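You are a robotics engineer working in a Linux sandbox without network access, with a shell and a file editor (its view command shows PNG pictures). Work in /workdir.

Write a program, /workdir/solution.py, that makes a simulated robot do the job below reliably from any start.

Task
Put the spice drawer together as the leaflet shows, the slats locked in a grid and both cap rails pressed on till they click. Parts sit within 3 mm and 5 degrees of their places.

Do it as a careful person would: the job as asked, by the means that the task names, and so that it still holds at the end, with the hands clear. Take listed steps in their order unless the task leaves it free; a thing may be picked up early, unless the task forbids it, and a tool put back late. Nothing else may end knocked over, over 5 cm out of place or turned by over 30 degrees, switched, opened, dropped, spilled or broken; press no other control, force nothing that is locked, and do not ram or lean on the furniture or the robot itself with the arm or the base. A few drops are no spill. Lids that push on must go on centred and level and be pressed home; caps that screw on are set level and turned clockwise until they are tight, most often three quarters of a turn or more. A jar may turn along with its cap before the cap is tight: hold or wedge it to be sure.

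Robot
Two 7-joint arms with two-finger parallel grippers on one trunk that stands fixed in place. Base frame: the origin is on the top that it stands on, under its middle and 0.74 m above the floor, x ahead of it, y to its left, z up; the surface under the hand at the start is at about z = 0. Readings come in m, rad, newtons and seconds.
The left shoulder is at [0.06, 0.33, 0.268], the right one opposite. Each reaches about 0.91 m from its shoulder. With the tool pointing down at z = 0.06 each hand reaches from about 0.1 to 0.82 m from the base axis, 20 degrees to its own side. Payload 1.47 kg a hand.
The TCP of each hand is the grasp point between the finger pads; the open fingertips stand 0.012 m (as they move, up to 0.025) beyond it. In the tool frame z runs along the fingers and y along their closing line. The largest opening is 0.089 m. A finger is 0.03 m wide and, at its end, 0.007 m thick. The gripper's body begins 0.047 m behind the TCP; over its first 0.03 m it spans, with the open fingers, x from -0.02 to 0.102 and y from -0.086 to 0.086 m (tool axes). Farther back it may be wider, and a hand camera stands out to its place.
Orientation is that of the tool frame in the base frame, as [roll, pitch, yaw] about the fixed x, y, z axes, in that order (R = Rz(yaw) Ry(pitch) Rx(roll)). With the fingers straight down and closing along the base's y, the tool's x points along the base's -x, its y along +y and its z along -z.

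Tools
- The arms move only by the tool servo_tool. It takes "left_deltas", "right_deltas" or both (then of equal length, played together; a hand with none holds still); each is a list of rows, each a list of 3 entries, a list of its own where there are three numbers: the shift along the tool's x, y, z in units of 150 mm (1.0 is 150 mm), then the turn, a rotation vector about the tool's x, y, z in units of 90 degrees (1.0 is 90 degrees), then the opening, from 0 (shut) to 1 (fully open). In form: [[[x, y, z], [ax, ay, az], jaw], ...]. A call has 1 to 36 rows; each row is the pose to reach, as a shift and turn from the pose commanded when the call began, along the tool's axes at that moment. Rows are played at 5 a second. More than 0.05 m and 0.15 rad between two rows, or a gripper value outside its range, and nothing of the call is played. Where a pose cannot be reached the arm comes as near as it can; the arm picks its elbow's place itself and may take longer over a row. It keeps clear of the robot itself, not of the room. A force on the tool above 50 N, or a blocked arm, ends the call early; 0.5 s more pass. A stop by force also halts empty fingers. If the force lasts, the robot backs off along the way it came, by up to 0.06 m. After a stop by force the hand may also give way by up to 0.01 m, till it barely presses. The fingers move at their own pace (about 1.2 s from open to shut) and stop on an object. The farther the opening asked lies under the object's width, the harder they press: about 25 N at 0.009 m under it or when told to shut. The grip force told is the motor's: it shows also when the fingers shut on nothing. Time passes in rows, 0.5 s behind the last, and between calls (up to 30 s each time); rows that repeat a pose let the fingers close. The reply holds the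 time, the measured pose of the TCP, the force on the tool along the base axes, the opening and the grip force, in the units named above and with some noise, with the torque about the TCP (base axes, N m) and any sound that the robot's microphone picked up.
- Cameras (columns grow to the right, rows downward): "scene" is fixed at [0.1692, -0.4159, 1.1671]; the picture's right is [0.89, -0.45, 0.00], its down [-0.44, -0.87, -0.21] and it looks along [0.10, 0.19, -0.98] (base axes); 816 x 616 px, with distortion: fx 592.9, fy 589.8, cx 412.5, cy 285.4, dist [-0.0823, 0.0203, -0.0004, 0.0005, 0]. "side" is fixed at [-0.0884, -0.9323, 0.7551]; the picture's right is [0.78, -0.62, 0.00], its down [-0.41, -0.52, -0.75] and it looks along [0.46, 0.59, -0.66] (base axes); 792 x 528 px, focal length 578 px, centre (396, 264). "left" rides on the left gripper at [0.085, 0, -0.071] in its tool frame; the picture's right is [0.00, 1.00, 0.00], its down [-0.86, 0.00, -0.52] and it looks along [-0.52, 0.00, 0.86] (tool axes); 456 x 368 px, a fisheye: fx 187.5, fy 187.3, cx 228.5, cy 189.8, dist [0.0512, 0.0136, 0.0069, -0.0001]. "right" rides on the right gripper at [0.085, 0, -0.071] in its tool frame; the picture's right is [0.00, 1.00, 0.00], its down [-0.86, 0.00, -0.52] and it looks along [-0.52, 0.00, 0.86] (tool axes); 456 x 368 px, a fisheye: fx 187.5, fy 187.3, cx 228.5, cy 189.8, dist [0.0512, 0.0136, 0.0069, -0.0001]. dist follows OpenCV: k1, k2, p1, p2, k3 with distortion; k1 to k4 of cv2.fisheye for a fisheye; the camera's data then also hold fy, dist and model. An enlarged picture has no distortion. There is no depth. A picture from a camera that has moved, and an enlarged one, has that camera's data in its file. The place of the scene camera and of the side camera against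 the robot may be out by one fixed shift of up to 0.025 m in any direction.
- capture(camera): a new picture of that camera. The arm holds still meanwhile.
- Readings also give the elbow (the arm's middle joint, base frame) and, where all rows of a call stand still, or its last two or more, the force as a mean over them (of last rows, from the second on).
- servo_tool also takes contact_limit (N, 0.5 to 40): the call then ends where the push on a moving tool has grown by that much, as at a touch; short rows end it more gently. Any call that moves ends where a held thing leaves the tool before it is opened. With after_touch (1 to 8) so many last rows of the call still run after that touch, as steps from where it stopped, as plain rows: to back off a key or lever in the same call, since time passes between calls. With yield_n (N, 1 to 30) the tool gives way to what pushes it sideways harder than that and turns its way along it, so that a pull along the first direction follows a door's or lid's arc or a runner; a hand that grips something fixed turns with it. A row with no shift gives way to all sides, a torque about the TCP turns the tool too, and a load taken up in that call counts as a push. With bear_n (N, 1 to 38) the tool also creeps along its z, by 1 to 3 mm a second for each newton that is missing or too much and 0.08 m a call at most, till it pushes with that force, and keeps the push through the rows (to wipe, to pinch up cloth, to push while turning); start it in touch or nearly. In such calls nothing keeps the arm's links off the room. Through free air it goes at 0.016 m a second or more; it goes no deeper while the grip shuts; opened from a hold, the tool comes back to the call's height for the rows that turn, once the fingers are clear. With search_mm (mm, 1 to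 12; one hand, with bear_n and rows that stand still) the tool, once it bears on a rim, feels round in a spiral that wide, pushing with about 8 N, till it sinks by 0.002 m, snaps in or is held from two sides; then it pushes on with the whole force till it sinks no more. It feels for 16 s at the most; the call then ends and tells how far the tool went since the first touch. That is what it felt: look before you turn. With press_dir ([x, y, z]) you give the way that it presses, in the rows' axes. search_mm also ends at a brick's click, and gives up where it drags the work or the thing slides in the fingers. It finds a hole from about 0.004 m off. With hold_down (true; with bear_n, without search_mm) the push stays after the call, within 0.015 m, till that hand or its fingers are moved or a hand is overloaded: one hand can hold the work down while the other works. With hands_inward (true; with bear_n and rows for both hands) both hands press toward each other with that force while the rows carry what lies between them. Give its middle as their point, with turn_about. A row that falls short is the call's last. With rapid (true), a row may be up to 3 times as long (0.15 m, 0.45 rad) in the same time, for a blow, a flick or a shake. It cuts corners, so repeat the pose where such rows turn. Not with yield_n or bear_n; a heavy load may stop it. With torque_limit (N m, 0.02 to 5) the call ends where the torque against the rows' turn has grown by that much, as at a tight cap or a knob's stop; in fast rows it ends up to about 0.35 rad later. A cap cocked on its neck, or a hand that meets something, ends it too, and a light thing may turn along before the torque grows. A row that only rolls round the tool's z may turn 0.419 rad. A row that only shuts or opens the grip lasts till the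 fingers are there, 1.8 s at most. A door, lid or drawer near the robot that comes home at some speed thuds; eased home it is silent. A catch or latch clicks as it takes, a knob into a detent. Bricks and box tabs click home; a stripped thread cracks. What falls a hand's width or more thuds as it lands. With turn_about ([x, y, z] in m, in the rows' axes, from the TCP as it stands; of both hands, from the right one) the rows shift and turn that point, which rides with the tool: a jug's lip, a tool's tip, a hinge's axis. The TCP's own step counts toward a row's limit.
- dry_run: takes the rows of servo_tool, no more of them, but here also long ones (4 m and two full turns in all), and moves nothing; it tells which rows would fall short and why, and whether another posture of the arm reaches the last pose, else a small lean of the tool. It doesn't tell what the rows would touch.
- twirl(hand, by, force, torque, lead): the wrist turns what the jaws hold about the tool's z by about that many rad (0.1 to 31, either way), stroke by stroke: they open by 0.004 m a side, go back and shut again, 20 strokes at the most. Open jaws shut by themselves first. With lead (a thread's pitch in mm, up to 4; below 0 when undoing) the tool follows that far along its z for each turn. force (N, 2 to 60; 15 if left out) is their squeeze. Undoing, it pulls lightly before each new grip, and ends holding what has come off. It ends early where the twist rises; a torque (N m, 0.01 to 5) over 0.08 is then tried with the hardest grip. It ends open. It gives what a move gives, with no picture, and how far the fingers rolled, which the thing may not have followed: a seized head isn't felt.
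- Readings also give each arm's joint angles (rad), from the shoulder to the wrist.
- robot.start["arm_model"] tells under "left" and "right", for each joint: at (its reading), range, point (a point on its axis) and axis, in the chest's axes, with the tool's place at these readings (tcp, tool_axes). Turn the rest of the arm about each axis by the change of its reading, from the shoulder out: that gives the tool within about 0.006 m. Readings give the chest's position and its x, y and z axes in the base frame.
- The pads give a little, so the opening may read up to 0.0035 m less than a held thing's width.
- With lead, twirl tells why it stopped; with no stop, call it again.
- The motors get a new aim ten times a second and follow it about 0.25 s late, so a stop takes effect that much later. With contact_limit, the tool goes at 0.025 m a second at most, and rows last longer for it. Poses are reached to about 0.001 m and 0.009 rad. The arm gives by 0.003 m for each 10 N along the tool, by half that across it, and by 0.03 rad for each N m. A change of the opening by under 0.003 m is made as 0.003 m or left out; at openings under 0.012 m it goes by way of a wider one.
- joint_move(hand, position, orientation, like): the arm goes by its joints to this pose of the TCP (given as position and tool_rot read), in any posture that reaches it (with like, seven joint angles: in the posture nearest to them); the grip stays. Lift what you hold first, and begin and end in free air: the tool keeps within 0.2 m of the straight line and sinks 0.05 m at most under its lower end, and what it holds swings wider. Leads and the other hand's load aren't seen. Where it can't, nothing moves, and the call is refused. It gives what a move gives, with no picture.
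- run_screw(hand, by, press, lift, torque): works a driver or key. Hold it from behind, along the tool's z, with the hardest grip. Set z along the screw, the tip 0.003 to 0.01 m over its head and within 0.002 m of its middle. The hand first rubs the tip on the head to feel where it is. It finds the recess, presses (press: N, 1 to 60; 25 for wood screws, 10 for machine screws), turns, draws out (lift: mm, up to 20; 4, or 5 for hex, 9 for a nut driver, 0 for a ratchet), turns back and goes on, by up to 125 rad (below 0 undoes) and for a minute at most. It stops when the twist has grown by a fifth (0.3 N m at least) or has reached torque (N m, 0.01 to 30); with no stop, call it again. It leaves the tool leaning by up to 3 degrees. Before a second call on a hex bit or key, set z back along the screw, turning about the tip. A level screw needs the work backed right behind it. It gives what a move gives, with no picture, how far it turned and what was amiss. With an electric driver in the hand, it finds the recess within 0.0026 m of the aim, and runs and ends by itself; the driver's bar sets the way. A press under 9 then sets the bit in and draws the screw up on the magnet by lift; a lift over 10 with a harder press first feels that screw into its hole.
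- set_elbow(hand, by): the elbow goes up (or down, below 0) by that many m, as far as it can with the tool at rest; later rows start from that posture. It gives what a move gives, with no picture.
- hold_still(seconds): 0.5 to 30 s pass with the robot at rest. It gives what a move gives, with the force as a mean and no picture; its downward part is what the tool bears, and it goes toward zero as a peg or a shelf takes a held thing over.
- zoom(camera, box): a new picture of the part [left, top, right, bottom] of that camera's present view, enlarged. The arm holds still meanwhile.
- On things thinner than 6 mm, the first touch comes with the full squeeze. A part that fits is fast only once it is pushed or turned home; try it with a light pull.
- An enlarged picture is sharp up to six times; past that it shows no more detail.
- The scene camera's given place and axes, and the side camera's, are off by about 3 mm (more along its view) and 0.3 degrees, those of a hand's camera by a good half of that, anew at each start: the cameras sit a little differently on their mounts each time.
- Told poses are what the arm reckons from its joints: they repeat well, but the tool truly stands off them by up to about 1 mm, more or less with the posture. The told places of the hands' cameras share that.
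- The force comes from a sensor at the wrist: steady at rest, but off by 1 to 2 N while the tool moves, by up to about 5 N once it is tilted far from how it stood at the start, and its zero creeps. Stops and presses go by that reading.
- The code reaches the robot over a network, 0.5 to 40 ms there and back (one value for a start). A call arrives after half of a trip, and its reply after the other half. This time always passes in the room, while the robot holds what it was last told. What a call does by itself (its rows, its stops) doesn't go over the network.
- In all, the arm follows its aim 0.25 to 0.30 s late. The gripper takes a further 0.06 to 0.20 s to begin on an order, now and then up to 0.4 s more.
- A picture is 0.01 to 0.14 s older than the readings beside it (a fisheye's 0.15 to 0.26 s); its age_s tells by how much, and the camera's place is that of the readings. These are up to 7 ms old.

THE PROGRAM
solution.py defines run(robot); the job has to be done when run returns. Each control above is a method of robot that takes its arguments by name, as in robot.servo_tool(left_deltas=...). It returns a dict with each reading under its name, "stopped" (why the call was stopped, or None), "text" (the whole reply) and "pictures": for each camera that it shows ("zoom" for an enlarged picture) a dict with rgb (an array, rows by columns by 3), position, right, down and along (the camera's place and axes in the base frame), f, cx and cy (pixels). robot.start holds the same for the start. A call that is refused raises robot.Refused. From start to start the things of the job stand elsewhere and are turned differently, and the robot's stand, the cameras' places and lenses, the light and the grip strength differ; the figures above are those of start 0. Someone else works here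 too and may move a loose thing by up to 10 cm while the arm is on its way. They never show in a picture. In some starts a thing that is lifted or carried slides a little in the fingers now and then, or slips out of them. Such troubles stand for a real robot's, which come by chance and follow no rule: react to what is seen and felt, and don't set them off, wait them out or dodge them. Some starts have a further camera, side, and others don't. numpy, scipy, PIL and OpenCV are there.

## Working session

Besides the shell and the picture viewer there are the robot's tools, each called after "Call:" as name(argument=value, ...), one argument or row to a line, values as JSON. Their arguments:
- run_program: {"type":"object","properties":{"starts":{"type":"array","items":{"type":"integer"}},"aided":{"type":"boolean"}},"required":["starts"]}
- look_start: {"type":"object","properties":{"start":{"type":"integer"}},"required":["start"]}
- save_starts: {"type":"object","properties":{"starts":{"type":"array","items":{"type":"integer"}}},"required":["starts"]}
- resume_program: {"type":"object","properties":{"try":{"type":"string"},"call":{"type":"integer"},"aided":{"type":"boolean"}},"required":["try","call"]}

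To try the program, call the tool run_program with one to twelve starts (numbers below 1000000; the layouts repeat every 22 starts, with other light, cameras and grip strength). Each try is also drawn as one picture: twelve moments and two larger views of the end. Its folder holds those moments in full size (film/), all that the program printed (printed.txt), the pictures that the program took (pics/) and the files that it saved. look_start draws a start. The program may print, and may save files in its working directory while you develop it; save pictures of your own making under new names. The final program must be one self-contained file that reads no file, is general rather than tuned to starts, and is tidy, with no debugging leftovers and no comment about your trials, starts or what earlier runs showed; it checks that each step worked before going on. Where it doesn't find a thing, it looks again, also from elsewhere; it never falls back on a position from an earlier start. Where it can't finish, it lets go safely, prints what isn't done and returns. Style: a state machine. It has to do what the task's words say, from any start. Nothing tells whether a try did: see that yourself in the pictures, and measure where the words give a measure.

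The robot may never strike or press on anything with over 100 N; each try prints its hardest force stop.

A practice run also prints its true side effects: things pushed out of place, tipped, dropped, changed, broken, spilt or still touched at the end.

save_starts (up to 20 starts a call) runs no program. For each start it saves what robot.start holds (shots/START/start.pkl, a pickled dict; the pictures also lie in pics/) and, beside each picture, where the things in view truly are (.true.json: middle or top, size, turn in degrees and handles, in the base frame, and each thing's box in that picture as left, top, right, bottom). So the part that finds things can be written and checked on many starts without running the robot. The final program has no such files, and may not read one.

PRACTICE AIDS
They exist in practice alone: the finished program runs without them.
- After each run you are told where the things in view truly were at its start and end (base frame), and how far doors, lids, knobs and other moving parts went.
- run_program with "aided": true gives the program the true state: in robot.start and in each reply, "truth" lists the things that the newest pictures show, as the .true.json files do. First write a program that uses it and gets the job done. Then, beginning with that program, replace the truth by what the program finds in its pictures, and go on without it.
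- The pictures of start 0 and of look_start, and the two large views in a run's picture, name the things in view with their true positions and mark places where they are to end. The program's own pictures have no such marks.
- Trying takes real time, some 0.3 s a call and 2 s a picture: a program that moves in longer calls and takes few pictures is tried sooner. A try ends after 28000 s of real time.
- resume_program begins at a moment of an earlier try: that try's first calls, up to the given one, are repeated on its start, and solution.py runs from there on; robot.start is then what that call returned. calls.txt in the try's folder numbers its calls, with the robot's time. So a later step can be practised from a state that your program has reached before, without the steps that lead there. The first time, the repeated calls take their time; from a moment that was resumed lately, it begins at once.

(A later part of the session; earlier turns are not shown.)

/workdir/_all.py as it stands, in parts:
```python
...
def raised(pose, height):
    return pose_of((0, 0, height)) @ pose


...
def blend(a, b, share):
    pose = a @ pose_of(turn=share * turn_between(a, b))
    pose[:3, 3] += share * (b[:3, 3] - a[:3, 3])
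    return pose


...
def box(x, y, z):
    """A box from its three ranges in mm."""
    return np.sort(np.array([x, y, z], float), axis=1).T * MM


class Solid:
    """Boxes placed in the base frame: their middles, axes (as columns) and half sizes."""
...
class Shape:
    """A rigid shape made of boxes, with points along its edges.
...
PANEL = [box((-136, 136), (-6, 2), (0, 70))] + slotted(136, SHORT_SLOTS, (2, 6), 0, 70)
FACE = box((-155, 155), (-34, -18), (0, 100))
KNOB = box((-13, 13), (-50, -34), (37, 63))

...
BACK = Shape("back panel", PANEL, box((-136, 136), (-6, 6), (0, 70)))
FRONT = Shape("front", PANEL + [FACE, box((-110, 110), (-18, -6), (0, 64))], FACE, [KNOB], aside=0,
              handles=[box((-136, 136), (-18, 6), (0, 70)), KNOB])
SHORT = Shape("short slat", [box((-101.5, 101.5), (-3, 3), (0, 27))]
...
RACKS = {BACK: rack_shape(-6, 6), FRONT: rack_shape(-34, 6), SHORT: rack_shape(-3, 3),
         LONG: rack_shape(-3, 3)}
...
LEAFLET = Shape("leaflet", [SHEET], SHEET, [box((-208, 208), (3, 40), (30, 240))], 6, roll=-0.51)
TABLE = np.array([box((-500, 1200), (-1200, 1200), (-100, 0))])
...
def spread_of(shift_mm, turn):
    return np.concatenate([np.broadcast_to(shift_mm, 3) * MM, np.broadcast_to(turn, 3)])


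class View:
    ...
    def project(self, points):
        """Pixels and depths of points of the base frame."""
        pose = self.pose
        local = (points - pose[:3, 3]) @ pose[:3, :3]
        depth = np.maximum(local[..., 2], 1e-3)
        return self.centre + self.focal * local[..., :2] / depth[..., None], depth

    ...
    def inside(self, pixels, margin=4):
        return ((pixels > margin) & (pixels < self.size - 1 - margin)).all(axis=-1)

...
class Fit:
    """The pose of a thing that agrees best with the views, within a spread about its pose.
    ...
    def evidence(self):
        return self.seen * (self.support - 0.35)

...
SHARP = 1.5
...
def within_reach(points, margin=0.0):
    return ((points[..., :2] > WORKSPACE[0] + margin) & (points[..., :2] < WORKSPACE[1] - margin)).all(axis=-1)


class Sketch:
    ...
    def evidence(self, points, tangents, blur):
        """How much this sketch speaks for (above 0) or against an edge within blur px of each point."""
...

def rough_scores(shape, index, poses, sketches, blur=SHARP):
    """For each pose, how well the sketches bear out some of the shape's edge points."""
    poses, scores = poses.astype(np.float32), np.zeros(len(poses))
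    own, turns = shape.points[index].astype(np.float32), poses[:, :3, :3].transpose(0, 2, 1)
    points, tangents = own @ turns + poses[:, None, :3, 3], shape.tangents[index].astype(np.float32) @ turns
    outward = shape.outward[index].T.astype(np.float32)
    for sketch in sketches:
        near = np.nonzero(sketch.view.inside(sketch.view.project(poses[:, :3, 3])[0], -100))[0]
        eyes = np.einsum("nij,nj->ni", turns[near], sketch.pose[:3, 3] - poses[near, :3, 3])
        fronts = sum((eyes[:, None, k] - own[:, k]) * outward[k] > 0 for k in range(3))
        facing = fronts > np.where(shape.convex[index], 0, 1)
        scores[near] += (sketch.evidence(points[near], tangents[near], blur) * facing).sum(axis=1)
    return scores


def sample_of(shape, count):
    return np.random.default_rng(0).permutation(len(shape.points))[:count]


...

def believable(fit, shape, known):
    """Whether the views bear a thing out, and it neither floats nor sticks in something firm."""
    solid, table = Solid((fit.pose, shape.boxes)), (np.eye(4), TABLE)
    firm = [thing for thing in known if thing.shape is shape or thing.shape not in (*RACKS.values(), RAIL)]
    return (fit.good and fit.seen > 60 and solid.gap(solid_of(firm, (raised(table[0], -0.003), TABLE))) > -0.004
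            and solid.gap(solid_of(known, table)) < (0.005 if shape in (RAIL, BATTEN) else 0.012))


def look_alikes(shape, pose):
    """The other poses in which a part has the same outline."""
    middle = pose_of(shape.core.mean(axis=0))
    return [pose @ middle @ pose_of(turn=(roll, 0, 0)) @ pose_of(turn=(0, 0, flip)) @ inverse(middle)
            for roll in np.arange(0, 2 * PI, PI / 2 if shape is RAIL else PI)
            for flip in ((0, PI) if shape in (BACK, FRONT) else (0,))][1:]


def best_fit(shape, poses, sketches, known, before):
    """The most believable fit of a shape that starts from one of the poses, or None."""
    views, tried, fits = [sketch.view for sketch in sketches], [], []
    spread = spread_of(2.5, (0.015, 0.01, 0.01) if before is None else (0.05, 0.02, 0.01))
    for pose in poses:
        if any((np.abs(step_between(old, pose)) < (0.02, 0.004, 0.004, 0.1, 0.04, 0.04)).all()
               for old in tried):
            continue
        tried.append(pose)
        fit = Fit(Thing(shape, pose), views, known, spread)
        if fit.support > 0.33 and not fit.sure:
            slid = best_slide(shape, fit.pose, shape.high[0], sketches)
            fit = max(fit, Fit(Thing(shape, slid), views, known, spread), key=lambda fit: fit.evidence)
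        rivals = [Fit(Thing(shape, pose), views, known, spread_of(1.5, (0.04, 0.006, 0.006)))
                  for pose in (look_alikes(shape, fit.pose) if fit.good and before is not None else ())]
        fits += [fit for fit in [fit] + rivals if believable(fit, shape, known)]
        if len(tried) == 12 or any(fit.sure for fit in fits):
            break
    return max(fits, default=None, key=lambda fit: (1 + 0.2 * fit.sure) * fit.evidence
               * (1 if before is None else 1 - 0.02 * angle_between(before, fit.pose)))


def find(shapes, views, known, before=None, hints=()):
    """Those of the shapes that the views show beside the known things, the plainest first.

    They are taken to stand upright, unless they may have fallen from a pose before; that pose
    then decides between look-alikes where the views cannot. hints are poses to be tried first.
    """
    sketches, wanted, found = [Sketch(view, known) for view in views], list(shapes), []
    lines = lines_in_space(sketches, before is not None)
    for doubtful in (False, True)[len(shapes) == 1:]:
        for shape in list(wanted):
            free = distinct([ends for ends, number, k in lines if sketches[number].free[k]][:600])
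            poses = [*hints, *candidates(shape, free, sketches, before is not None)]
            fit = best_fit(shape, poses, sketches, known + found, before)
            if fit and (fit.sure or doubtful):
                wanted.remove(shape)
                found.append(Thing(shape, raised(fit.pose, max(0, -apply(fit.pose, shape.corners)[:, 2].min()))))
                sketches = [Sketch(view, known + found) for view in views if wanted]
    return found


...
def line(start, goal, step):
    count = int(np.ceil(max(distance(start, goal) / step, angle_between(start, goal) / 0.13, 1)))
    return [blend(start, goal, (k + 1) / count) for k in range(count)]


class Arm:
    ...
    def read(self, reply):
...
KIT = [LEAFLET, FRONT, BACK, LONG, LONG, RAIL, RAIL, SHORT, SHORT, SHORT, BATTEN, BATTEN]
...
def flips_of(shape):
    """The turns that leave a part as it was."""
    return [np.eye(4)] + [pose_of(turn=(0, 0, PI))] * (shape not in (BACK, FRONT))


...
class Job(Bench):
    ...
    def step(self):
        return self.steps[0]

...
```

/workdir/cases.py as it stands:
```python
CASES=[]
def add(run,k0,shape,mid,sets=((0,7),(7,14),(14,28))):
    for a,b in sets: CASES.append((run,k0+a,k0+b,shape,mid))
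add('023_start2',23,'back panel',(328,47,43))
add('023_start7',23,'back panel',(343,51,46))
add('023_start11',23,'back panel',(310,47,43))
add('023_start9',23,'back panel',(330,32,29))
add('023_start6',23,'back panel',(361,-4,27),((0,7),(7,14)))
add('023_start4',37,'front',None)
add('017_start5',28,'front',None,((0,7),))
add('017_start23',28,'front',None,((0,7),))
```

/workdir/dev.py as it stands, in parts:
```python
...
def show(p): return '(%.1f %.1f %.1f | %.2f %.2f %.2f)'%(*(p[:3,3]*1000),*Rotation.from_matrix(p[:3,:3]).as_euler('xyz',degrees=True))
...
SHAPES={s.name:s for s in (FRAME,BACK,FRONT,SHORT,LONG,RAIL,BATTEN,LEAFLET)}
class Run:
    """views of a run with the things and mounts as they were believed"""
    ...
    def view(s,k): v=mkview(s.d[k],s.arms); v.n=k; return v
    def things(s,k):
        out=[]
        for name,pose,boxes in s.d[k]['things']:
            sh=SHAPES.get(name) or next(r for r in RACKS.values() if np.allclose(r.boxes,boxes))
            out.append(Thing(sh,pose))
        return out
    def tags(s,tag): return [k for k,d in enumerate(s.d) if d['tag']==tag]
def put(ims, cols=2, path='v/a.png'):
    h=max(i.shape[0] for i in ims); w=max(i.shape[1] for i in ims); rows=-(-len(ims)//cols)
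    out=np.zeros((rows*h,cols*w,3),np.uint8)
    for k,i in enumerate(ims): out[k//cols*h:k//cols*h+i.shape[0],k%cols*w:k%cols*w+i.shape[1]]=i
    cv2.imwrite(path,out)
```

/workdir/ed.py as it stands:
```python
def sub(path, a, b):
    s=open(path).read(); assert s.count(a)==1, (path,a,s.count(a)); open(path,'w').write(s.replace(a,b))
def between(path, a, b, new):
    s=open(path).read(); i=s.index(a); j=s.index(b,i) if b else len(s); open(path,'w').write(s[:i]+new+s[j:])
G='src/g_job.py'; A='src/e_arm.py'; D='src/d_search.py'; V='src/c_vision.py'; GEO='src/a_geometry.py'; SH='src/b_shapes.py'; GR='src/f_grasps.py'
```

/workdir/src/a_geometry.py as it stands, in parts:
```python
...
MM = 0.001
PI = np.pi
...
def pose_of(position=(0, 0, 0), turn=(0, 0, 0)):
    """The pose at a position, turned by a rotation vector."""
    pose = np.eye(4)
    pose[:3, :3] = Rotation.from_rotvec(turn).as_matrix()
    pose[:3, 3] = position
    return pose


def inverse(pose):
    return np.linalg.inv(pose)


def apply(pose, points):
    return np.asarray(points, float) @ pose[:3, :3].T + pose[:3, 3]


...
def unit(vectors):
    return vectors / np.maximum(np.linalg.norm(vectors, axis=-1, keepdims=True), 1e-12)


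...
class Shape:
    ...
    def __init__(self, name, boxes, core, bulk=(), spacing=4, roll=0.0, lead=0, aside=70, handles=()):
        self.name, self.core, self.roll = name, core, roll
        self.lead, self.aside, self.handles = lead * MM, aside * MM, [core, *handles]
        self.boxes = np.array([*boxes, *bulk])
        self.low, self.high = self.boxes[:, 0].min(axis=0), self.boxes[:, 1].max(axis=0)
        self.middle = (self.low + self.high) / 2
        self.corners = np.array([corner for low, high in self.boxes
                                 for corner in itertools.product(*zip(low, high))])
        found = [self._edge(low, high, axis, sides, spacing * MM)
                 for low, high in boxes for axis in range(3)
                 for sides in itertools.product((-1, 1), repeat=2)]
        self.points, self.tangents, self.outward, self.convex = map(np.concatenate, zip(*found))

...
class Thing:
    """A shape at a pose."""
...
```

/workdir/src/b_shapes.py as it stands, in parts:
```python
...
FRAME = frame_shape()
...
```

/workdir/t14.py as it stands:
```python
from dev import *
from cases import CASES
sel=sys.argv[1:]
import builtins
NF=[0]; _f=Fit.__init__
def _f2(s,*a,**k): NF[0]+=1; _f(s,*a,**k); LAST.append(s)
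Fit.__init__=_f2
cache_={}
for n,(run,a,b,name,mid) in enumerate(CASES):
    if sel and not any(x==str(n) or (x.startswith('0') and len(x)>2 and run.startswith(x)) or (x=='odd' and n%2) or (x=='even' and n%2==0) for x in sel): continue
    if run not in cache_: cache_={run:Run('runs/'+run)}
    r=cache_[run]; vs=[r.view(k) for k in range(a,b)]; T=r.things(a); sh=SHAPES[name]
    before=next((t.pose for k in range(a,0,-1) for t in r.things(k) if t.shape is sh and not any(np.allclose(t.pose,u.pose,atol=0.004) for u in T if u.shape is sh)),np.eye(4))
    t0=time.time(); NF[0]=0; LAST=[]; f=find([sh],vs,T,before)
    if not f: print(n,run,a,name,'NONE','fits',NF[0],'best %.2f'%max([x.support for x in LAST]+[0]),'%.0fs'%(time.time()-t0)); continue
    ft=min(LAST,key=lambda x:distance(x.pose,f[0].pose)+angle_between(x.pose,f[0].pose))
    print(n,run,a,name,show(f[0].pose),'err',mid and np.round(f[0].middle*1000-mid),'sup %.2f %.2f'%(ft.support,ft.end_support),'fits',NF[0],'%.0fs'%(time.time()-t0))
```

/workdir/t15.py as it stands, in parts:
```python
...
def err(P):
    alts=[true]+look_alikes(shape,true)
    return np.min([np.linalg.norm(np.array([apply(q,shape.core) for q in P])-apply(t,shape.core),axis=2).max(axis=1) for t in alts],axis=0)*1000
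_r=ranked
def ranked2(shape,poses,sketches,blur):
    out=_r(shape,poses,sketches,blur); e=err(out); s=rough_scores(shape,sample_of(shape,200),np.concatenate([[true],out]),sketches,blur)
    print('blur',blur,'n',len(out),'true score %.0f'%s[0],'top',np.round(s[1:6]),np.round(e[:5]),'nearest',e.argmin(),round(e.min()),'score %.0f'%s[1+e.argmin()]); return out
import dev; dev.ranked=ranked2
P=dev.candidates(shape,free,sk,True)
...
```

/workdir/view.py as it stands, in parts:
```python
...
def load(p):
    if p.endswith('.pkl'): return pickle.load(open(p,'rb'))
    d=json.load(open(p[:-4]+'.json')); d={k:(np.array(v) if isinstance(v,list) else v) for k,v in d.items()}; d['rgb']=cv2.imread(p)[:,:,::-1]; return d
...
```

```bash
cd /workdir && cat > /tmp/e1.py <<'E'
from ed import *
between(D, "def rough_scores(", "def believable(", '''def rough_scores(shape, count, poses, sketches, blur):
    """For each pose, how well the sketches bear out so many of the shape's edge points."""
    if len(poses) > 4000:
        return np.concatenate([rough_scores(shape, count, half, sketches, blur)
                               for half in np.array_split(poses, 2)])
    index = np.random.default_rng(0).permutation(len(shape.points))[:count]
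    own, tangents, outward, poses = (array.astype(np.float32) for array in (
        shape.points[index], shape.tangents[index], shape.outward[index], poses))
    turns, scores = poses[:, :3, :3].transpose(0, 2, 1), np.zeros(len(poses))
    points, tangents = own @ turns + poses[:, None, :3, 3], tangents @ turns
    for sketch in sketches:
        near = np.nonzero(sketch.view.inside(sketch.view.project(poses[:, :3, 3])[0], -100))[0]
        eyes = np.einsum("nij,nj->ni", turns[near], sketch.pose[:3, 3] - poses[near, :3, 3])
        fronts = sum((eyes[:, None, k] - own[:, k]) * outward[:, k] > 0 for k in range(3))
        facing = fronts > np.where(shape.convex[index], 0, 1)
        scores[near] += (sketch.evidence(points[near], tangents[near], blur) * facing).sum(axis=1)
    return scores


def slid(poses, span, step):
    """The poses, each slid lengthwise in steps up to a span either way."""
    slides = np.linspace(-span, span, 2 + int(2 * span / step))[:, None, None, None]
    return (poses + slides * poses[:, :, :1] * (0, 0, 0, 1)).reshape(-1, 4, 4)


def ranked(shape, poses, sketches, blur, count):
    """So many of the poses with the best rough score, without those much like a better one."""
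    poses = poses[np.argsort(-rough_scores(shape, 40, poses, sketches, blur))[:2000]]
    kept, marks = [], np.zeros((0, 2, 3))
    for pose in poses[np.argsort(-rough_scores(shape, 200, poses, sketches, blur))]:
        mark = apply(pose, shape.core)
        if len(kept) < count and (np.linalg.norm(marks - mark, axis=2).max(axis=1) > 2 * blur * MM).all():
            kept, marks = kept + [pose], np.concatenate([marks, mark[None]])
    return np.array(kept).reshape(-1, 4, 4)


def climbed(shape, poses, sketches, blur):
    """The poses after a random climb in their rough score."""
    random, middle = np.random.default_rng(0), pose_of(shape.core.mean(axis=0))
    stride = blur * spread_of((1, 0.4, 0.4), (0.012, 0.004, 0.004))
    for _ in range(5):
        steps = random.normal(size=(24, 6)) * stride * (np.arange(24) > 0)[:, None]
        trials = poses[:, None] @ [middle @ pose_of(step[:3], step[3:]) @ inverse(middle) for step in steps]
        scores = rough_scores(shape, 100, trials.reshape(-1, 4, 4), sketches, blur)
        poses = trials[np.arange(len(poses)), scores.reshape(-1, 24).argmax(axis=1)]
    return poses


def candidates(shape, lines, sketches, any_way_up):
    """Poses, the likeliest first, at which a long edge of the shape's core lies on a line."""
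    rolls = np.arange(0, 2 * PI, PI / 18) if any_way_up else [shape.roll]
    edges = np.array([pose_of(turn=(0, 0, flip)) @ pose_of(turn=(roll, 0, 0)) @ pose_of((0, -y, -z))
                      for flip in (0, PI)[:1 + shape.sided] for roll in rolls
                      for y in shape.core[:, 1] for z in shape.core[:, 2]])
    section, found = np.unique(shape.corners[:, 1:], axis=0), np.zeros((0, 4, 4))
    for start, end in lines:
        way, spare = unit(end - start), np.ptp(shape.core[:, 0]) + 0.01 - np.linalg.norm(end - start)
        poses = (pose_of((start + end) / 2, (0, 0, np.arctan2(way[1], way[0])))
                 @ pose_of(turn=(0, -np.arcsin(way[2]), 0)) @ edges)
        feet = (poses[:, 2, 1:3] @ section.T).min(axis=1) + poses[:, 2, 3]
        if spare > 0 and len(found) < 150000:
            poses = poses[(feet > -0.006) & (any_way_up | (feet < 0.012))]
            found = np.concatenate([found, slid(poses, spare / 2, 0.01 if any_way_up else 0.004)])
    for blur, count in ((5, 60), (3, 30), (SHARP, 20)) if any_way_up else ():
        found = climbed(shape, ranked(shape, found, sketches, blur, count), sketches, blur)
    return ranked(shape, found[within_reach(found[:, :3, 3])], sketches, SHARP, 12)


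''')
between(D, "    views, tried, fits = [sketch", "        rivals = [", '''    views, fits = [sketch.view for sketch in sketches], []
    spread = spread_of(2.5, (0.015, 0.01, 0.01) if before is None else (0.05, 0.02, 0.01))
    for pose in poses:
        fit = Fit(Thing(shape, pose), views, known, spread)
        if fit.support > 0.33 and not fit.sure:
            pose, = ranked(shape, slid(fit.pose[None], shape.high[0], 0.003), sketches, SHARP, 1)
            fit = max(fit, Fit(Thing(shape, pose), views, known, spread), key=lambda fit: fit.evidence)
''')
sub(D, "        if len(tried) == 12 or any(fit.sure", "        if any(fit.sure")
sub(D, "for flip in ((0, PI) if shape in (BACK, FRONT) else (0,))]", "for flip in (0, PI)[:1 + shape.sided]]")
sub(GEO, "        self.middle = (self.low + self.high) / 2\n", "        self.middle = (self.low + self.high) / 2\n        self.sided = abs(self.boxes[:, :, 1].sum()) > MM\n")
sub(G, "(shape not in (BACK, FRONT))", "(not shape.sided)")
E
python /tmp/e1.py && python -c "
from dev import *
print([(s.name,s.sided) for s in SHAPES.values()])
" ; sed -i 's/self.sided = abs(self.boxes\[:, :, 1\].sum()) > MM/self.sided = bool(abs(self.boxes[:, :, 1].sum()) > MM)/' src/a_geometry.py; (python t14.py even > /tmp/o1 & python t14.py odd > /tmp/o2; wait; sort -n /tmp/o1 /tmp/o2)
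```

```text
[('frame', np.False_), ('back panel', np.True_), ('front', np.True_), ('short slat', np.False_), ('long slat', np.False_), ('cap rail', np.False_), ('batten', np.False_), ('leaflet', np.True_)]
0 023_start2 23 back panel (328.3 22.1 21.7 | 49.62 -0.05 179.90) err [0. 2. 1.] sup 0.70 0.70 fits 4 20s
1 023_start2 30 back panel (328.2 22.2 20.9 | 49.26 -0.05 179.92) err [0. 2. 1.] sup 0.70 0.69 fits 4 19s
2 023_start2 37 back panel (328.0 21.1 21.1 | 50.71 0.01 179.92) err [0. 1. 0.] sup 0.68 0.71 fits 4 27s
3 023_start7 23 back panel (345.2 25.4 24.3 | 49.31 2.16 -177.24) err [0. 1. 1.] sup 0.68 0.66 fits 4 16s
4 023_start7 30 back panel (345.4 25.5 23.7 | 49.00 2.17 -177.20) err [0. 1. 1.] sup 0.70 0.67 fits 4 19s
5 023_start7 37 back panel (345.3 24.6 22.8 | 50.61 2.03 -177.21) err [ 0.  1. -1.] sup 0.63 0.59 fits 4 31s
6 023_start11 23 back panel (309.9 21.9 21.8 | 49.18 0.27 -180.00) err [-0.  1.  2.] sup 0.70 0.70 fits 4 21s
7 023_start11 30 back panel (309.9 21.7 20.9 | 49.04 0.22 180.00) err [-0.  1.  1.] sup 0.71 0.70 fits 4 21s
8 023_start11 37 back panel (310.4 21.2 20.9 | 50.60 0.44 -179.86) err [0. 1. 0.] sup 0.69 0.73 fits 4 27s
9 023_start9 23 back panel (328.2 -3.7 28.6 | 89.78 -0.05 178.92) err [-1. -1. -0.] sup 0.72 0.83 fits 4 17s
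10 023_start9 30 back panel (328.1 -2.0 30.3 | 95.17 -0.14 178.89) err [-1.  1. -2.] sup 0.66 0.74 fits 4 18s
11 023_start9 37 back panel (328.1 -4.2 28.5 | 89.36 -0.04 178.95) err [-1. -1. -0.] sup 0.64 0.74 fits 4 29s
12 023_start6 23 back panel (361.1 -30.0 5.4 | 49.95 0.34 179.82) err [0. 1. 1.] sup 0.67 0.69 fits 14 18s
13 023_start6 30 back panel (361.7 -30.6 5.0 | 49.30 0.21 179.87) err [ 1. -0.  1.] sup 0.73 0.70 fits 4 17s
14 023_start4 37 front NONE fits 24 best 0.61 23s
15 023_start4 44 front (329.0 -503.4 8.5 | -66.83 -0.48 1.38) err None sup 0.92 0.94 fits 8 18s
16 023_start4 51 front (329.3 -504.0 9.2 | -67.65 -0.32 1.42) err None sup 0.87 0.84 fits 7 22s
17 017_start5 28 front NONE fits 24 best 0.50 22s
18 017_start23 28 front (332.0 -467.2 42.0 | 78.97 -0.09 -1.05) err None sup 0.67 0.71 fits 4 9s
```

```bash
cd /workdir && python - <<'E'
s=open('t15.py').read()
s=s.replace("def ranked2(shape,poses,sketches,blur):","def ranked2(shape,poses,sketches,blur,count):").replace("_r(shape,poses,sketches,blur)","_r(shape,poses,sketches,blur,count)").replace("sample_of(shape,200)","200").replace("print('blur',blur,'n',len(out)","print('blur',blur,len(poses),'in-nearest %.0f'%err(poses[:150000:1]).min(),'n',len(out)")
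s=s.replace("np.array([apply(q,shape.core) for q in P])","(shape.core@P[:,:3,:3].transpose(0,2,1)+P[:,None,:3,3])").replace("alts=[true]+look_alikes(shape,true)","alts=[true]")
open('t15.py','w').write(s)
E
python t15.py 17 331.4 -505.3 9.1 -67.47 -0.18 0.14
```

```text
true (331.4 -505.3 9.1 | -67.47 -0.18 0.14) 0.9078585771802873 0.9241023879839355 1788 True
398 364
[ 333. -519.   39.] len 311 yaw 0 rise 0
[ 331. -518.   39.] len 309 yaw 0 rise 1
[ 330. -518.   42.] len 304 yaw 0 rise 0
[ 167. -787.    3.] len 181 yaw 1 rise 1
[ 461. -787.    0.] len 238 yaw 1 rise -1
[  97. -790.    0.] len 261 yaw 179 rise -1
[ 331. -498.   48.] len 248 yaw 0 rise 0
[ 334. -499.   51.] len 244 yaw 1 rise 1
[ 330. -499.   51.] len 245 yaw 0 rise 0
[ 242. -783.    9.] len 199 yaw 179 rise -1
[ 332. -499.   48.] len 246 yaw 1 rise 1
[ 327. -519.   51.] len 292 yaw 0 rise 2
[ 325. -497.   39.] len 261 yaw 180 rise -4
[ 339. -519.   51.] len 292 yaw 0 rise -3
blur 5 150084 in-nearest 2 n 60 true score 257 top [314. 313. 312. 311. 309.] [327. 328. 103. 327. 329.] nearest 20 99 score 296
blur 3 60 in-nearest 101 n 30 true score 220 top [288. 284. 282. 281. 281.] [328. 331. 328. 327. 329.] nearest 24 101 score 262
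blur 1.5 30 in-nearest 102 n 20 true score 177 top [211. 205. 201. 201. 200.] [102. 104. 328. 102. 328.] nearest 3 102 score 201
blur 1.5 20 in-nearest 102 n 12 true score 177 top [220. 206. 205. 204. 203.] [102. 103. 327. 331. 103.] nearest 5 102 score 203
(332.1 -433.9 97.5 | 114.12 0.12 0.02)
(338.6 -421.0 62.2 | 92.67 1.41 0.60)
(331.7 -419.5 34.1 | -93.08 0.27 -179.56)
(334.7 -419.4 31.8 | -93.24 -2.47 -179.24)
(338.3 -421.2 58.7 | 92.47 0.10 0.89)
```

View /workdir/v/a.png

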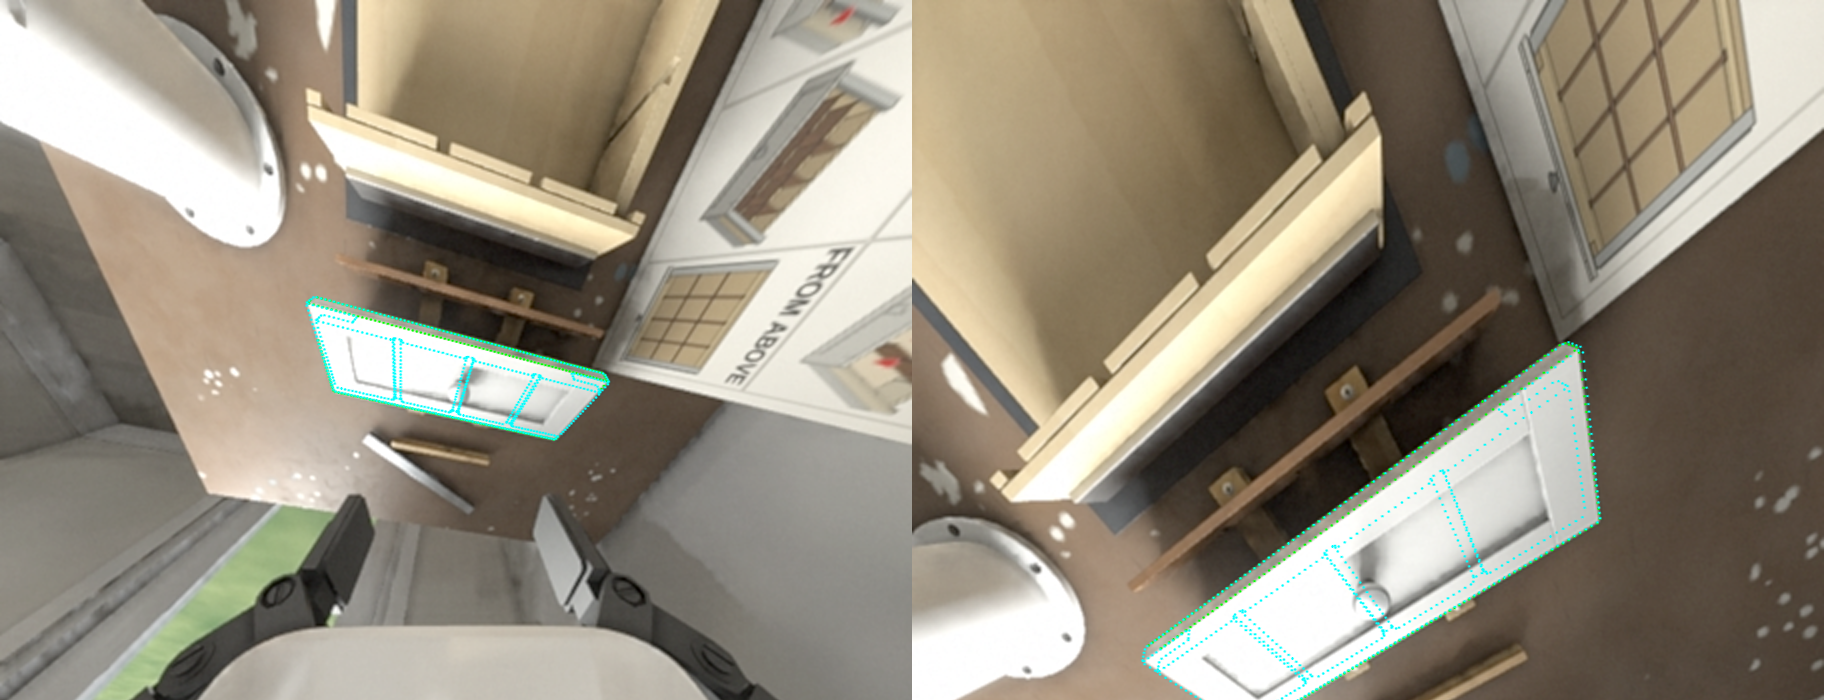

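```bash
cd /workdir && cat > t16.py <<'E'
from dev import *
ims=[]
for run,ks,x in (('017_start5',(29,31,33),(331.4,-505.3,9.1,-67.47,-0.18,0.14)),('023_start4',(38,40,42),(329.0,-503.4,8.5,-66.83,-0.48,1.38))):
    r=Run('runs/'+run); p=np.eye(4); p[:3,3]=np.array(x[:3])*MM; p[:3,:3]=Rotation.from_euler('xyz',x[3:],degrees=True).as_matrix()
    for k in ks:
        v=r.view(k); X,Z=np.meshgrid(np.arange(-165,165,0.5),np.arange(110,-10,-0.5)); P=np.stack([X,0*X-34,Z],-1)*MM
        px=v.project(apply(p,P))[0].astype(np.float32); im=cv2.remap(v.rgb[:,:,::-1].copy(),px,None,cv2.INTER_CUBIC)
        for x_ in (-155,-125,0,125,155): cv2.line(im,(int((x_+165)*2),0),(int((x_+165)*2),12),(0,0,255))
        for z in (0,22,50,78,100): cv2.line(im,(0,int((110-z)*2)),(12,int((110-z)*2)),(0,0,255))
        ims.append(im)
put(ims,2)
E
python t16.py
```

```text
(no output)
```

View /workdir/v/a.png

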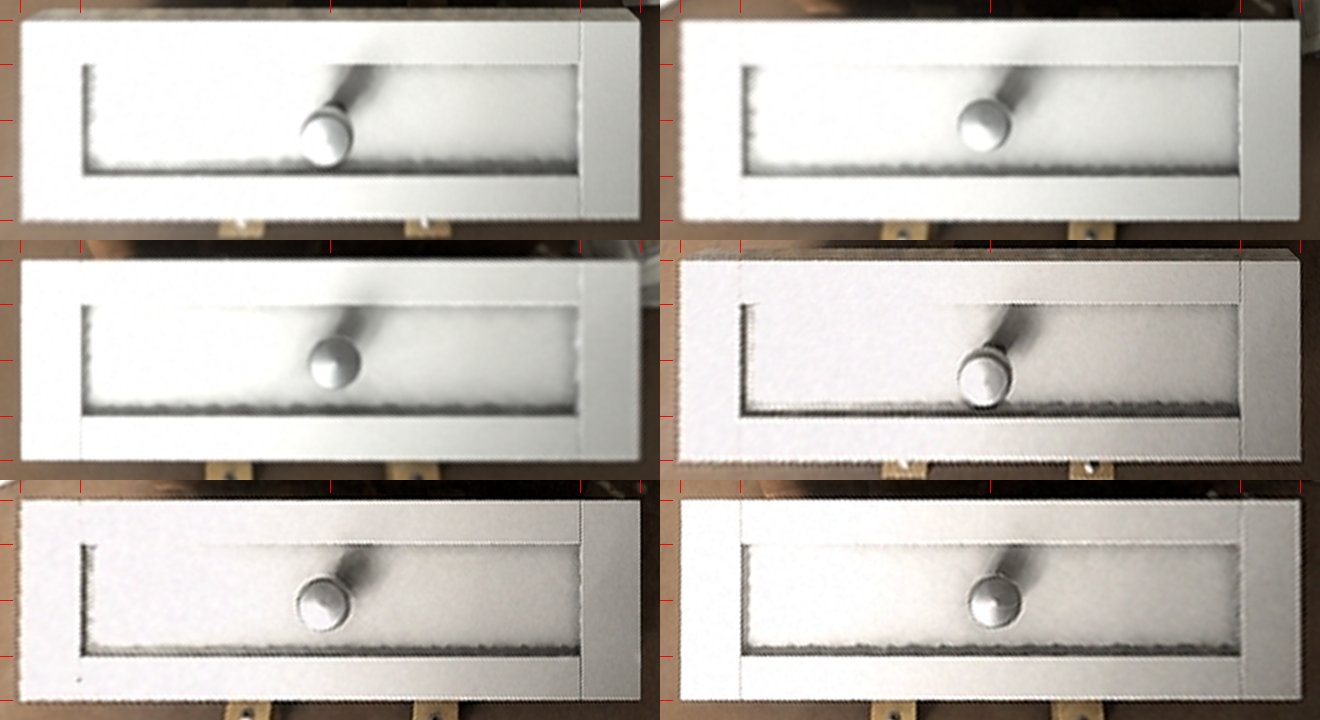

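```bash
cd /workdir && cat > /tmp/e1.py <<'E'
from ed import *
sub(SH, '''FRONT = Shape("front", PANEL + [FACE, box((-110, 110), (-18, -6), (0, 64))], FACE, [KNOB], aside=0,
              handles=[box((-136, 136), (-18, 6), (0, 70)), KNOB])''', '''FRONT = Shape("front", PANEL + FACING, FACE, [KNOB], aside=0,
              handles=[box((-136, 136), (-18, 6), (0, 70)), KNOB])''')
sub(SH, '''KNOB = box(''', '''FACING = ([box((-110, 110), (-18, -6), (0, 64)), box((-155, 155), (-30, -18), (0, 100))]
          + [box((-155, 155), (-34, -30), z) for z in ((0, 22), (78, 100))]
          + [box((125 * side, 155 * side), (-34, -30), (22, 78)) for side in (-1, 1)])
KNOB = box(''')
sub(D, "if fit.good and before is not None else ())]", "if fit.support > 0.33 and before is not None else ())]")
E
python /tmp/e1.py; cat > /tmp/t.py <<'E'
from dev import *
for d in (2,3,4,5,6):
  FC=([box((-110, 110), (-18, -6), (0, 64)), box((-155, 155), (-34+d, -18), (0, 100))] + [box((-155, 155), (-34, -34+d), z) for z in ((0, 22), (78, 100))] + [box((125 * side, 155 * side), (-34, -34+d), (22, 78)) for side in (-1, 1)])
  sh=Shape("front", PANEL + FC, FACE, [KNOB]); o=[]
  for run,k0,x in (('017_start5',28,(331.4,-505.3,9.1,-67.47,-0.18,0.14)),('023_start4',37,(329.0,-503.4,8.5,-66.83,-0.48,1.38))):
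    r=Run('runs/'+run); p=np.eye(4); p[:3,3]=np.array(x[:3])*MM; p[:3,:3]=Rotation.from_euler('xyz',x[3:],degrees=True).as_matrix()
    f=Fit(Thing(sh,p),[r.view(k) for k in range(k0,k0+7)],r.things(k0),spread_of(1,0.01)); o.append('%.3f %d'%(f.support,f.seen))
  print(d,o)
E
PYTHONPATH=. python /tmp/t.py;  (python t14.py 14 16 18 10 > /tmp/o1 & python t14.py 15 17 12 > /tmp/o2; wait; sort -n /tmp/o1 /tmp/o2)
```

```text
10 023_start9 30 back panel (328.1 -2.0 30.3 | 95.17 -0.14 178.89) err [-1.  1. -2.] sup 0.66 0.74 fits 4 17s
12 023_start6 23 back panel (361.1 -30.0 5.4 | 49.95 0.34 179.82) err [0. 1. 1.] sup 0.67 0.69 fits 14 19s
14 023_start4 37 front (328.9 -503.8 9.3 | -67.04 -0.62 1.38) err None sup 0.76 0.74 fits 4 18s
15 023_start4 44 front (329.0 -503.8 8.8 | -67.12 -0.56 1.38) err None sup 0.76 0.76 fits 4 17s
16 023_start4 51 front (329.0 -504.3 9.6 | -67.91 -0.35 1.42) err None sup 0.70 0.68 fits 4 21s
17 017_start5 28 front (331.2 -505.7 9.2 | -67.76 -0.16 0.14) err None sup 0.77 0.75 fits 4 16s
18 017_start23 28 front (332.0 -467.2 42.0 | 78.98 -0.08 -1.05) err None sup 0.67 0.71 fits 4 10sTraceback (most recent call last):
  File "/tmp/t.py", line 1, in <module>
    from dev import *
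  File "/workdir/dev.py", line 3, in <module>
    exec(compile(''.join(open(f).read() for f in sorted(glob.glob('/workdir/src/*.py'))), '/workdir/_all.py', 'exec'))
    ~~~~^^^^^^^^^^^^^^^^^^^^^^^^^^^^^^^^^^^^^^^^^^^^^^^^^^^^^^^^^^^^^^^^^^^^^^^^^^^^^^^^^^^^^^^^^^^^^^^^^^^^^^^^^^^^^^
  File "/workdir/_all.py", line 13, in <module>
    import cv2
ModuleNotFoundError: No module named 'cv2'
```

```bash
cd /workdir && python - < /tmp/t.py; ls runs; python - <<'E'
from dev import *
OLD=Shape("front", PANEL + [FACE, box((-110, 110), (-18, -6), (0, 64))], FACE, [KNOB])
for run in sorted(glob.glob('runs/01[457]_start*'))[:14]:
    r=Run(run); o=[]
    ks=[r.tags('locate')[1]],[r.tags('align')[2]],r.tags('verify')[2:4]
    for k in ks:
        if not k: continue
        T=r.things(k[-1]+ (1 if r.d[k[0]]['tag']!='locate' else 0)) if r.d[k[0]]['tag']=='verify' else r.things(k[0]); f=next((t for t in T if t.shape is FRONT),None)
        if f is None: continue
        o.append('/'.join('%.2f'%Fit(Thing(s,f.pose),[r.view(j) for j in k],[t for t in T if t is not f],spread_of(1.5,0.01)).support for s in (OLD,FRONT)))
    print(run,o)
E
```

```text
2 ['0.805 3732', '0.790 3732']
3 ['0.788 3663', '0.772 3663']
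4 ['0.767 3718', '0.759 3796']
5 ['0.759 3652', '0.758 3722']
6 ['0.754 3631', '0.757 3710']
002_start1
004_start0
005_start0
006_start0
007_start0
008_start0
009_start1
009_start10
009_start2
009_start3
009_start4
009_start5
009_start6
009_start7
009_start8
009_start9
010_start11
010_start12
010_start13
010_start14
010_start15
010_start16
010_start17
010_start18
010_start19
010_start20
010_start21
010_start27
011_start3
012_start0
012_start16
012_start19
012_start21
012_start3
012_start8
013_start1
013_start8
014_start1
014_start8
015_start0
015_start10
015_start15
015_start20
015_start3
015_start5
016_start15
017_start15
017_start23
017_start24
017_start26
017_start28
017_start5
018_start5
019_start5
020_start5
021_start23
022_start23
023_start11
023_start2
023_start4
023_start6
023_start7
023_start9
runs/014_start1 ['0.83/0.83', '0.73/0.73', '0.74/0.65']
runs/014_start8 ['0.85/0.85', '0.75/0.75', '0.72/0.64']
runs/015_start0 ['0.86/0.86', '0.74/0.74', '0.69/0.61']
runs/015_start10 ['0.89/0.89', '0.00/0.00', '0.00/0.00']Traceback (most recent call last):
  File "<stdin>", line 5, in <module>
IndexError: list index out of range
```

```bash
cd /workdir && sed -i 's/box((-155, 155), (-30, -18), (0, 100))/box((-155, 155), (-32, -18), (0, 100))/; s/(-34, -30)/(-34, -32)/g' src/b_shapes.py && cat > t11.py <<'E'
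from dev import *
for name in sys.argv[1:]:
    r=Run('runs/'+name); vs=[r.view(k) for k in range(14)]; T=r.things(r.tags('locate')[0]); F=[t for t in T if t.shape is FRAME]
    t0=time.time(); m={n:a.mount for n,a in r.arms.items()}
    for a in r.arms.values(): a.mount=np.eye(4)
    g=find([FRAME],vs,[])
    for n,a in r.arms.items(): a.mount=m[n]
    f=find(KIT[:-2],vs,F); f+=find(KIT[-2:],vs,F+f)
    e=[min([np.linalg.norm(t.middle-u.middle)*1000 for u in T if u.shape is t.shape]+[999]) for t in g+f]
    print(name,len(g),len(f),'%.0f s'%(time.time()-t0),np.round(e).astype(int),[s.name for s in set(KIT) if KIT.count(s)!=sum(t.shape is s for t in f)],flush=True)
E
(python t11.py 014_start1 014_start8 015_start0 015_start10 015_start15 015_start20 023_start2 023_start9 > /tmp/o1 & python t11.py 015_start3 015_start5 017_start24 017_start26 017_start28 017_start23 023_start7 023_start11 > /tmp/o2; wait; cat /tmp/o1 /tmp/o2)
```

```text
014_start1 1 12 49 s [1 0 0 0 0 0 9 3 0 0 0 0 0] []
014_start8 1 12 68 s [1 0 0 0 0 0 1 3 0 0 0 0 1] []
015_start0 1 12 58 s [3 0 0 0 0 0 4 3 0 0 0 0 1] []
015_start10 1 12 40 s [2 0 0 0 0 0 3 2 0 0 0 0 1] []
015_start15 1 12 68 s [2 0 1 0 0 0 1 4 0 0 0 0 8] []
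015_start20 1 12 79 s [2 0 0 0 0 0 3 3 0 0 0 1 1] []
023_start2 1 12 105 s [1 0 0 0 1 1 0 0 0 0 0 0 0] []
023_start9 1 12 54 s [1 0 0 0 0 0 0 0 0 0 0 0 1] []
015_start3 1 12 57 s [3 0 1 0 0 0 2 2 0 0 0 1 0] []
015_start5 1 12 51 s [ 2  0  0  0  0 48  2  3  0 48  0  0  0] []
017_start24 1 12 55 s [3 0 0 0 0 0 0 0 0 0 0 0 0] []
017_start26 1 12 129 s [1 0 0 0 0 0 0 0 0 0 0 0 0] []
017_start28 1 12 161 s [4 0 0 0 1 0 0 1 0 0 0 0 1] []
017_start23 1 12 45 s [3 0 0 0 0 0 0 0 0 0 0 0 0] []
023_start7 1 12 37 s [2 0 0 0 0 0 0 1 0 0 0 0 0] []
023_start11 1 12 22 s [2 0 0 0 0 0 0 0 0 0 0 0 0] []
```

```bash
cd /workdir && python -m cProfile -s cumtime t11.py 017_start28 2>&1 | head -40 | cut -c1-150; python - <<'E'
from dev import *
r=Run('runs/015_start5'); print([(t.shape.name,np.round(t.middle*1000)) for t in r.things(r.tags('locate')[0]) if t.shape.name!='rack'])
E
```

```text
017_start28 1 12 109 s [4 0 0 0 1 0 0 1 0 0 0 0 1] []
         15080706 function calls (15065837 primitive calls) in 110.038 seconds

   Ordered by: cumulative time

   ncalls  tottime  percall  cumtime  percall filename:lineno(function)
    380/1    0.005    0.000  110.039  110.039 {built-in method builtins.exec}
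        1    0.002    0.002  110.039  110.039 t11.py:1(<module>)
        3    0.026    0.009  109.173   36.391 _all.py:730(find)
       23    0.011    0.000   77.133    3.354 _all.py:712(best_fit)
      492    0.093    0.000   71.251    0.145 _all.py:451(__init__)
     1476    2.045    0.001   61.249    0.041 _all.py:394(__init__)
    13092   10.495    0.001   28.676    0.002 _all.py:366(edges_near)
    20664    1.763    0.000   26.135    0.001 _all.py:347(visible)
      267    0.085    0.000   22.956    0.086 _all.py:653(ranked)
  704/534    3.099    0.004   22.556    0.042 _all.py:628(rough_scores)
       23    0.937    0.041   19.396    0.843 _all.py:676(candidates)
   695770   18.266    0.000   18.266    0.000 {method 'reduce' of 'numpy.ufunc' objects}
     9433   15.030    0.002   17.307    0.002 _all.py:567(evidence)
    41510    7.648    0.000   16.203    0.000 _all.py:101(first_hit)
   193753    0.220    0.000   13.917    0.000 {method 'mean' of 'numpy.ndarray' objects}
   194245    1.790    0.000   13.706    0.000 _methods.py:117(_mean)
      182    1.139    0.006    7.728    0.042 _all.py:548(__init__)
      492    0.226    0.000    6.854    0.014 _all.py:481(_search)
    42224    1.710    0.000    6.324    0.000 _all.py:93(__init__)
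     4428    4.693    0.001    5.326    0.001 _all.py:425(best_of)
    21130    0.136    0.000    4.792    0.000 _all.py:134(solid_of)
     2912    4.090    0.001    4.090    0.001 {distanceTransform}
    13092    4.064    0.000    4.064    0.000 {remap}
     8732    0.843    0.000    3.929    0.000 {built-in method builtins.sum}
     1968    0.870    0.000    3.786    0.002 _all.py:495(_polish)
   220650    0.306    0.000    3.252    0.000 fromnumeric.py:51(_wrapfunc)
   185914    1.337    0.000    3.242    0.000 _linalg.py:2623(norm)
       23    0.372    0.016    2.970    0.129 _all.py:617(distinct)
    99062    0.838    0.000    2.724    0.000 _all.py:81(unit)
    27358    0.898    0.000    2.530    0.000 numeric.py:1556(cross)
    69991    0.082    0.000    2.435    0.000 {method 'max' of 'numpy.ndarray' objects}
    69991    0.043    0.000    2.353    0.000 _methods.py:41(_amax)
    11808    0.178    0.000    2.313    0.000 _all.py:436(pull)
    51408    0.058    0.000    2.040    0.000 {method 'min' of 'numpy.ndarray' objects}
[('frame', array([ 315., -180.,   45.])), ('leaflet', array([ 587., -202.,  124.])), ('batten', array([330., 229.,  11.])), ('batten', array([ 331., -591.,   11.])), ('front', array([ 331., -498.,   55.])), ('back panel', array([330.,  25.,  41.])), ('long slat', array([ 331., -385.,   33.])), ('long slat', array([365., 173.,  32.])), ('cap rail', array([330., 277.,   6.])), ('cap rail', array([ 312., -654.,    5.])), ('short slat', array([330.,  77.,  33.])), ('short slat', array([330., 125.,  33.]))]
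```

```bash
cd /workdir && python - <<'E'
from ed import *
sub(D,"            fit = best_fit(shape, poses, sketches","            fit = best_fit(shape, poses if doubtful else poses[:4], sketches")
E
cat > drop.py <<'E'
"""offline rigid-body drop sampler -> drops_N.pkl"""
from dev import *
def pts(shape):
    return np.concatenate([shape.points[shape.convex], np.unique(shape.corners,axis=0)])
def contacts(P, mid, ax, half):
    # P (n,3) vs boxes
    d=np.einsum('bnj,bjk->bnk',P[None]-mid[:,None],ax); pen=half[:,None]-np.abs(d)
    b,n=np.nonzero(pen.min(axis=2)>0)
    if not len(b): return np.zeros((0,3)),np.zeros((0,3)),np.zeros(0)
    k=pen[b,n].argmin(axis=1); return P[n], ax[b,:,k]*np.sign(d[b,n,k])[:,None], pen[b,n,k]
def simple(shape):
    if shape is BACK: return np.array([shape.core])
    if shape is FRONT: return np.array([FACE,KNOB,box((-136,136),(-6,6),(0,70)),box((-110,110),(-18,-6),(0,64))])
    if shape is FRAME: return np.array([box((-135,135),(-165,165),(-20,2)),box((-120,120),(-144,144),(-20,8))]+[box((-120,120),(132*s,144*s),(0,90)) for s in (-1,1)])
    if shape.name=='rack': b=shape.boxes.copy(); b[:,0,2]=-0.02; return b
    if shape is LEAFLET: return np.array([box((-210,210),(-1,12),(0,297))])
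    return np.array([shape.core])
def settle(shape,pose,world,v0,w0):
    bx=simple(shape); vol=np.prod(bx[:,1]-bx[:,0],axis=1); m=vol/vol.sum(); c=(m[:,None]*bx.mean(1)).sum(0)
    I=sum(mi*(np.diag(((b[1]-b[0])**2).sum()-(b[1]-b[0])**2)/12+((b.mean(0)-c)**2).sum()*np.eye(3)-np.outer(b.mean(0)-c,b.mean(0)-c)) for mi,b in zip(m,bx)); Ii=np.linalg.inv(I)
    A=pts(Shape('s',list(bx),bx[0],spacing=5))-c; W=Solid(*[(t.pose,simple(t.shape)) for t in world],(np.eye(4),TABLE))
    B=np.concatenate([apply(t.pose,pts(Shape('s',list(simple(t.shape)),bx[0],spacing=5))) for t in world]); B=B[B[:,2]>0.001]
    R=pose[:3,:3].copy(); x=apply(pose,c); v=np.array(v0,float); w=np.array(w0,float); dt=0.0005; still=0
    for it in range(4000):
        if it%10==0:
            T=np.eye(4); T[:3,:3]=R; T[:3,3]=x-R@c
            d=np.einsum('bnj,bjk->bnk',(A@R.T+x)[None]-W.middles[:,None],W.axes); dd=(np.abs(d)-W.halves[:,None]).max(axis=2)<0.012
            nb=dd.any(axis=1); An=A[dd.any(axis=0)]; L=apply(inverse(T),B); Bn=B[((L>shape.low-0.012)&(L<shape.high+0.012)).all(axis=1)]
        p1,n1,d1=contacts(An@R.T+x,W.middles[nb],W.axes[nb],W.halves[nb])
        p2,n2,d2=contacts(Bn,(bx.mean(1)-c)@R.T+x,np.broadcast_to(R,(len(bx),3,3)),(bx[:,1]-bx[:,0])/2)
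        p=np.concatenate([p1,p2]); n=np.concatenate([n1,-n2]); d=np.concatenate([d1,d2]); F=np.array([0,0,-9.81]); M=np.zeros(3)
        if len(d):
            r=p-x; u=v+np.cross(w,r); un=(u*n).sum(1); ut=u-un[:,None]*n
            fn=np.maximum(2.5e5*d-450*un,0)/len(d); sp=np.linalg.norm(ut,axis=1)+1e-9
            f=fn[:,None]*n-ut*np.minimum(0.6*fn/sp,500/len(d))[:,None]; F=F+f.sum(0); M=np.cross(r,f).sum(0)
        v+=F*dt; w+=R@Ii@R.T@M*dt; x+=v*dt; R=cv2.Rodrigues(w*dt)[0]@R
        still=still+1 if np.linalg.norm(v)<0.02 and np.linalg.norm(w)<0.4 else 0
        if still>300: break
    T=np.eye(4); T[:3,:3]=R; T[:3,3]=x-R@c; return T
if __name__=='__main__':
    seed=int(sys.argv[1]); rng=np.random.default_rng(seed); out=[]
    for run in sys.argv[2:]:
        S=pickle.load(open(f'runs/{run}/states.pkl','rb'))
        for done in range(9):
            s=next(s for s in S if s['state']=='PICK' and s['done']==done); s2=next(s for s in S if s['state']=='INSERT' and s['done']==done)
            shapes=[FRAME,*KIT,*RACKS.values()]
            T=[Thing(next(q for q in shapes if q.name==n and (n!='rack' or np.allclose(q.boxes,b))),p) for n,p,b in s['things']]
            part=T[s['part']]; world=[t for t in T if t is not part]; hov=s2['things'][s2['part']][1]
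            for k in range(8):
                top=hov[2,3]+0.01
                if k<4: p=raised(part.pose,rng.uniform(0.03,top-part.pose[2,3])); v=(0,0,0.05)
                else:
                    p=blend(raised(part.pose,top-part.pose[2,3]),raised(hov,0.01),rng.uniform(0,1)); v=0.1*unit(hov[:3,3]-p[:3,3])*(1,1,0)
                p=p@pose_of(rng.normal(size=3)*0.001,rng.normal(size=3)*(0.04,0.03,0.01))
                q=settle(part.shape,p,world,v,p[:3,:3]@(rng.normal(size=3)*(0.7,0.5,0.05)))
                out.append((run,done,k,q)); print(run,done,k,part.shape.name,show(q),flush=True)
    pickle.dump(out,open(f'drops_{seed}.pkl','wb'))
E
(time python drop.py 1 017_start24 017_start15 > /tmp/o1 & python drop.py 2 017_start26 017_start28 > /tmp/o2; wait); head -72 /tmp/o1 | cut -d' ' -f2- | awk 'NR%2'
```

```text
Traceback (most recent call last):
Traceback (most recent call last):
  File "/workdir/drop.py", line 43, in <module>
    S=pickle.load(open(f'runs/{run}/states.pkl','rb'))
                  ~~~~^^^^^^^^^^^^^^^^^^^^^^^^^^^^^^^
FileNotFoundError: [Errno 2] No such file or directory: 'runs/017_start24/states.pkl'
  File "/workdir/drop.py", line 43, in <module>
    S=pickle.load(open(f'runs/{run}/states.pkl','rb'))
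                  ~~~~^^^^^^^^^^^^^^^^^^^^^^^^^^^^^^^
FileNotFoundError: [Errno 2] No such file or directory: 'runs/017_start26/states.pkl'

real	0m0.957s
user	0m0.704s
sys	0m0.099s
```

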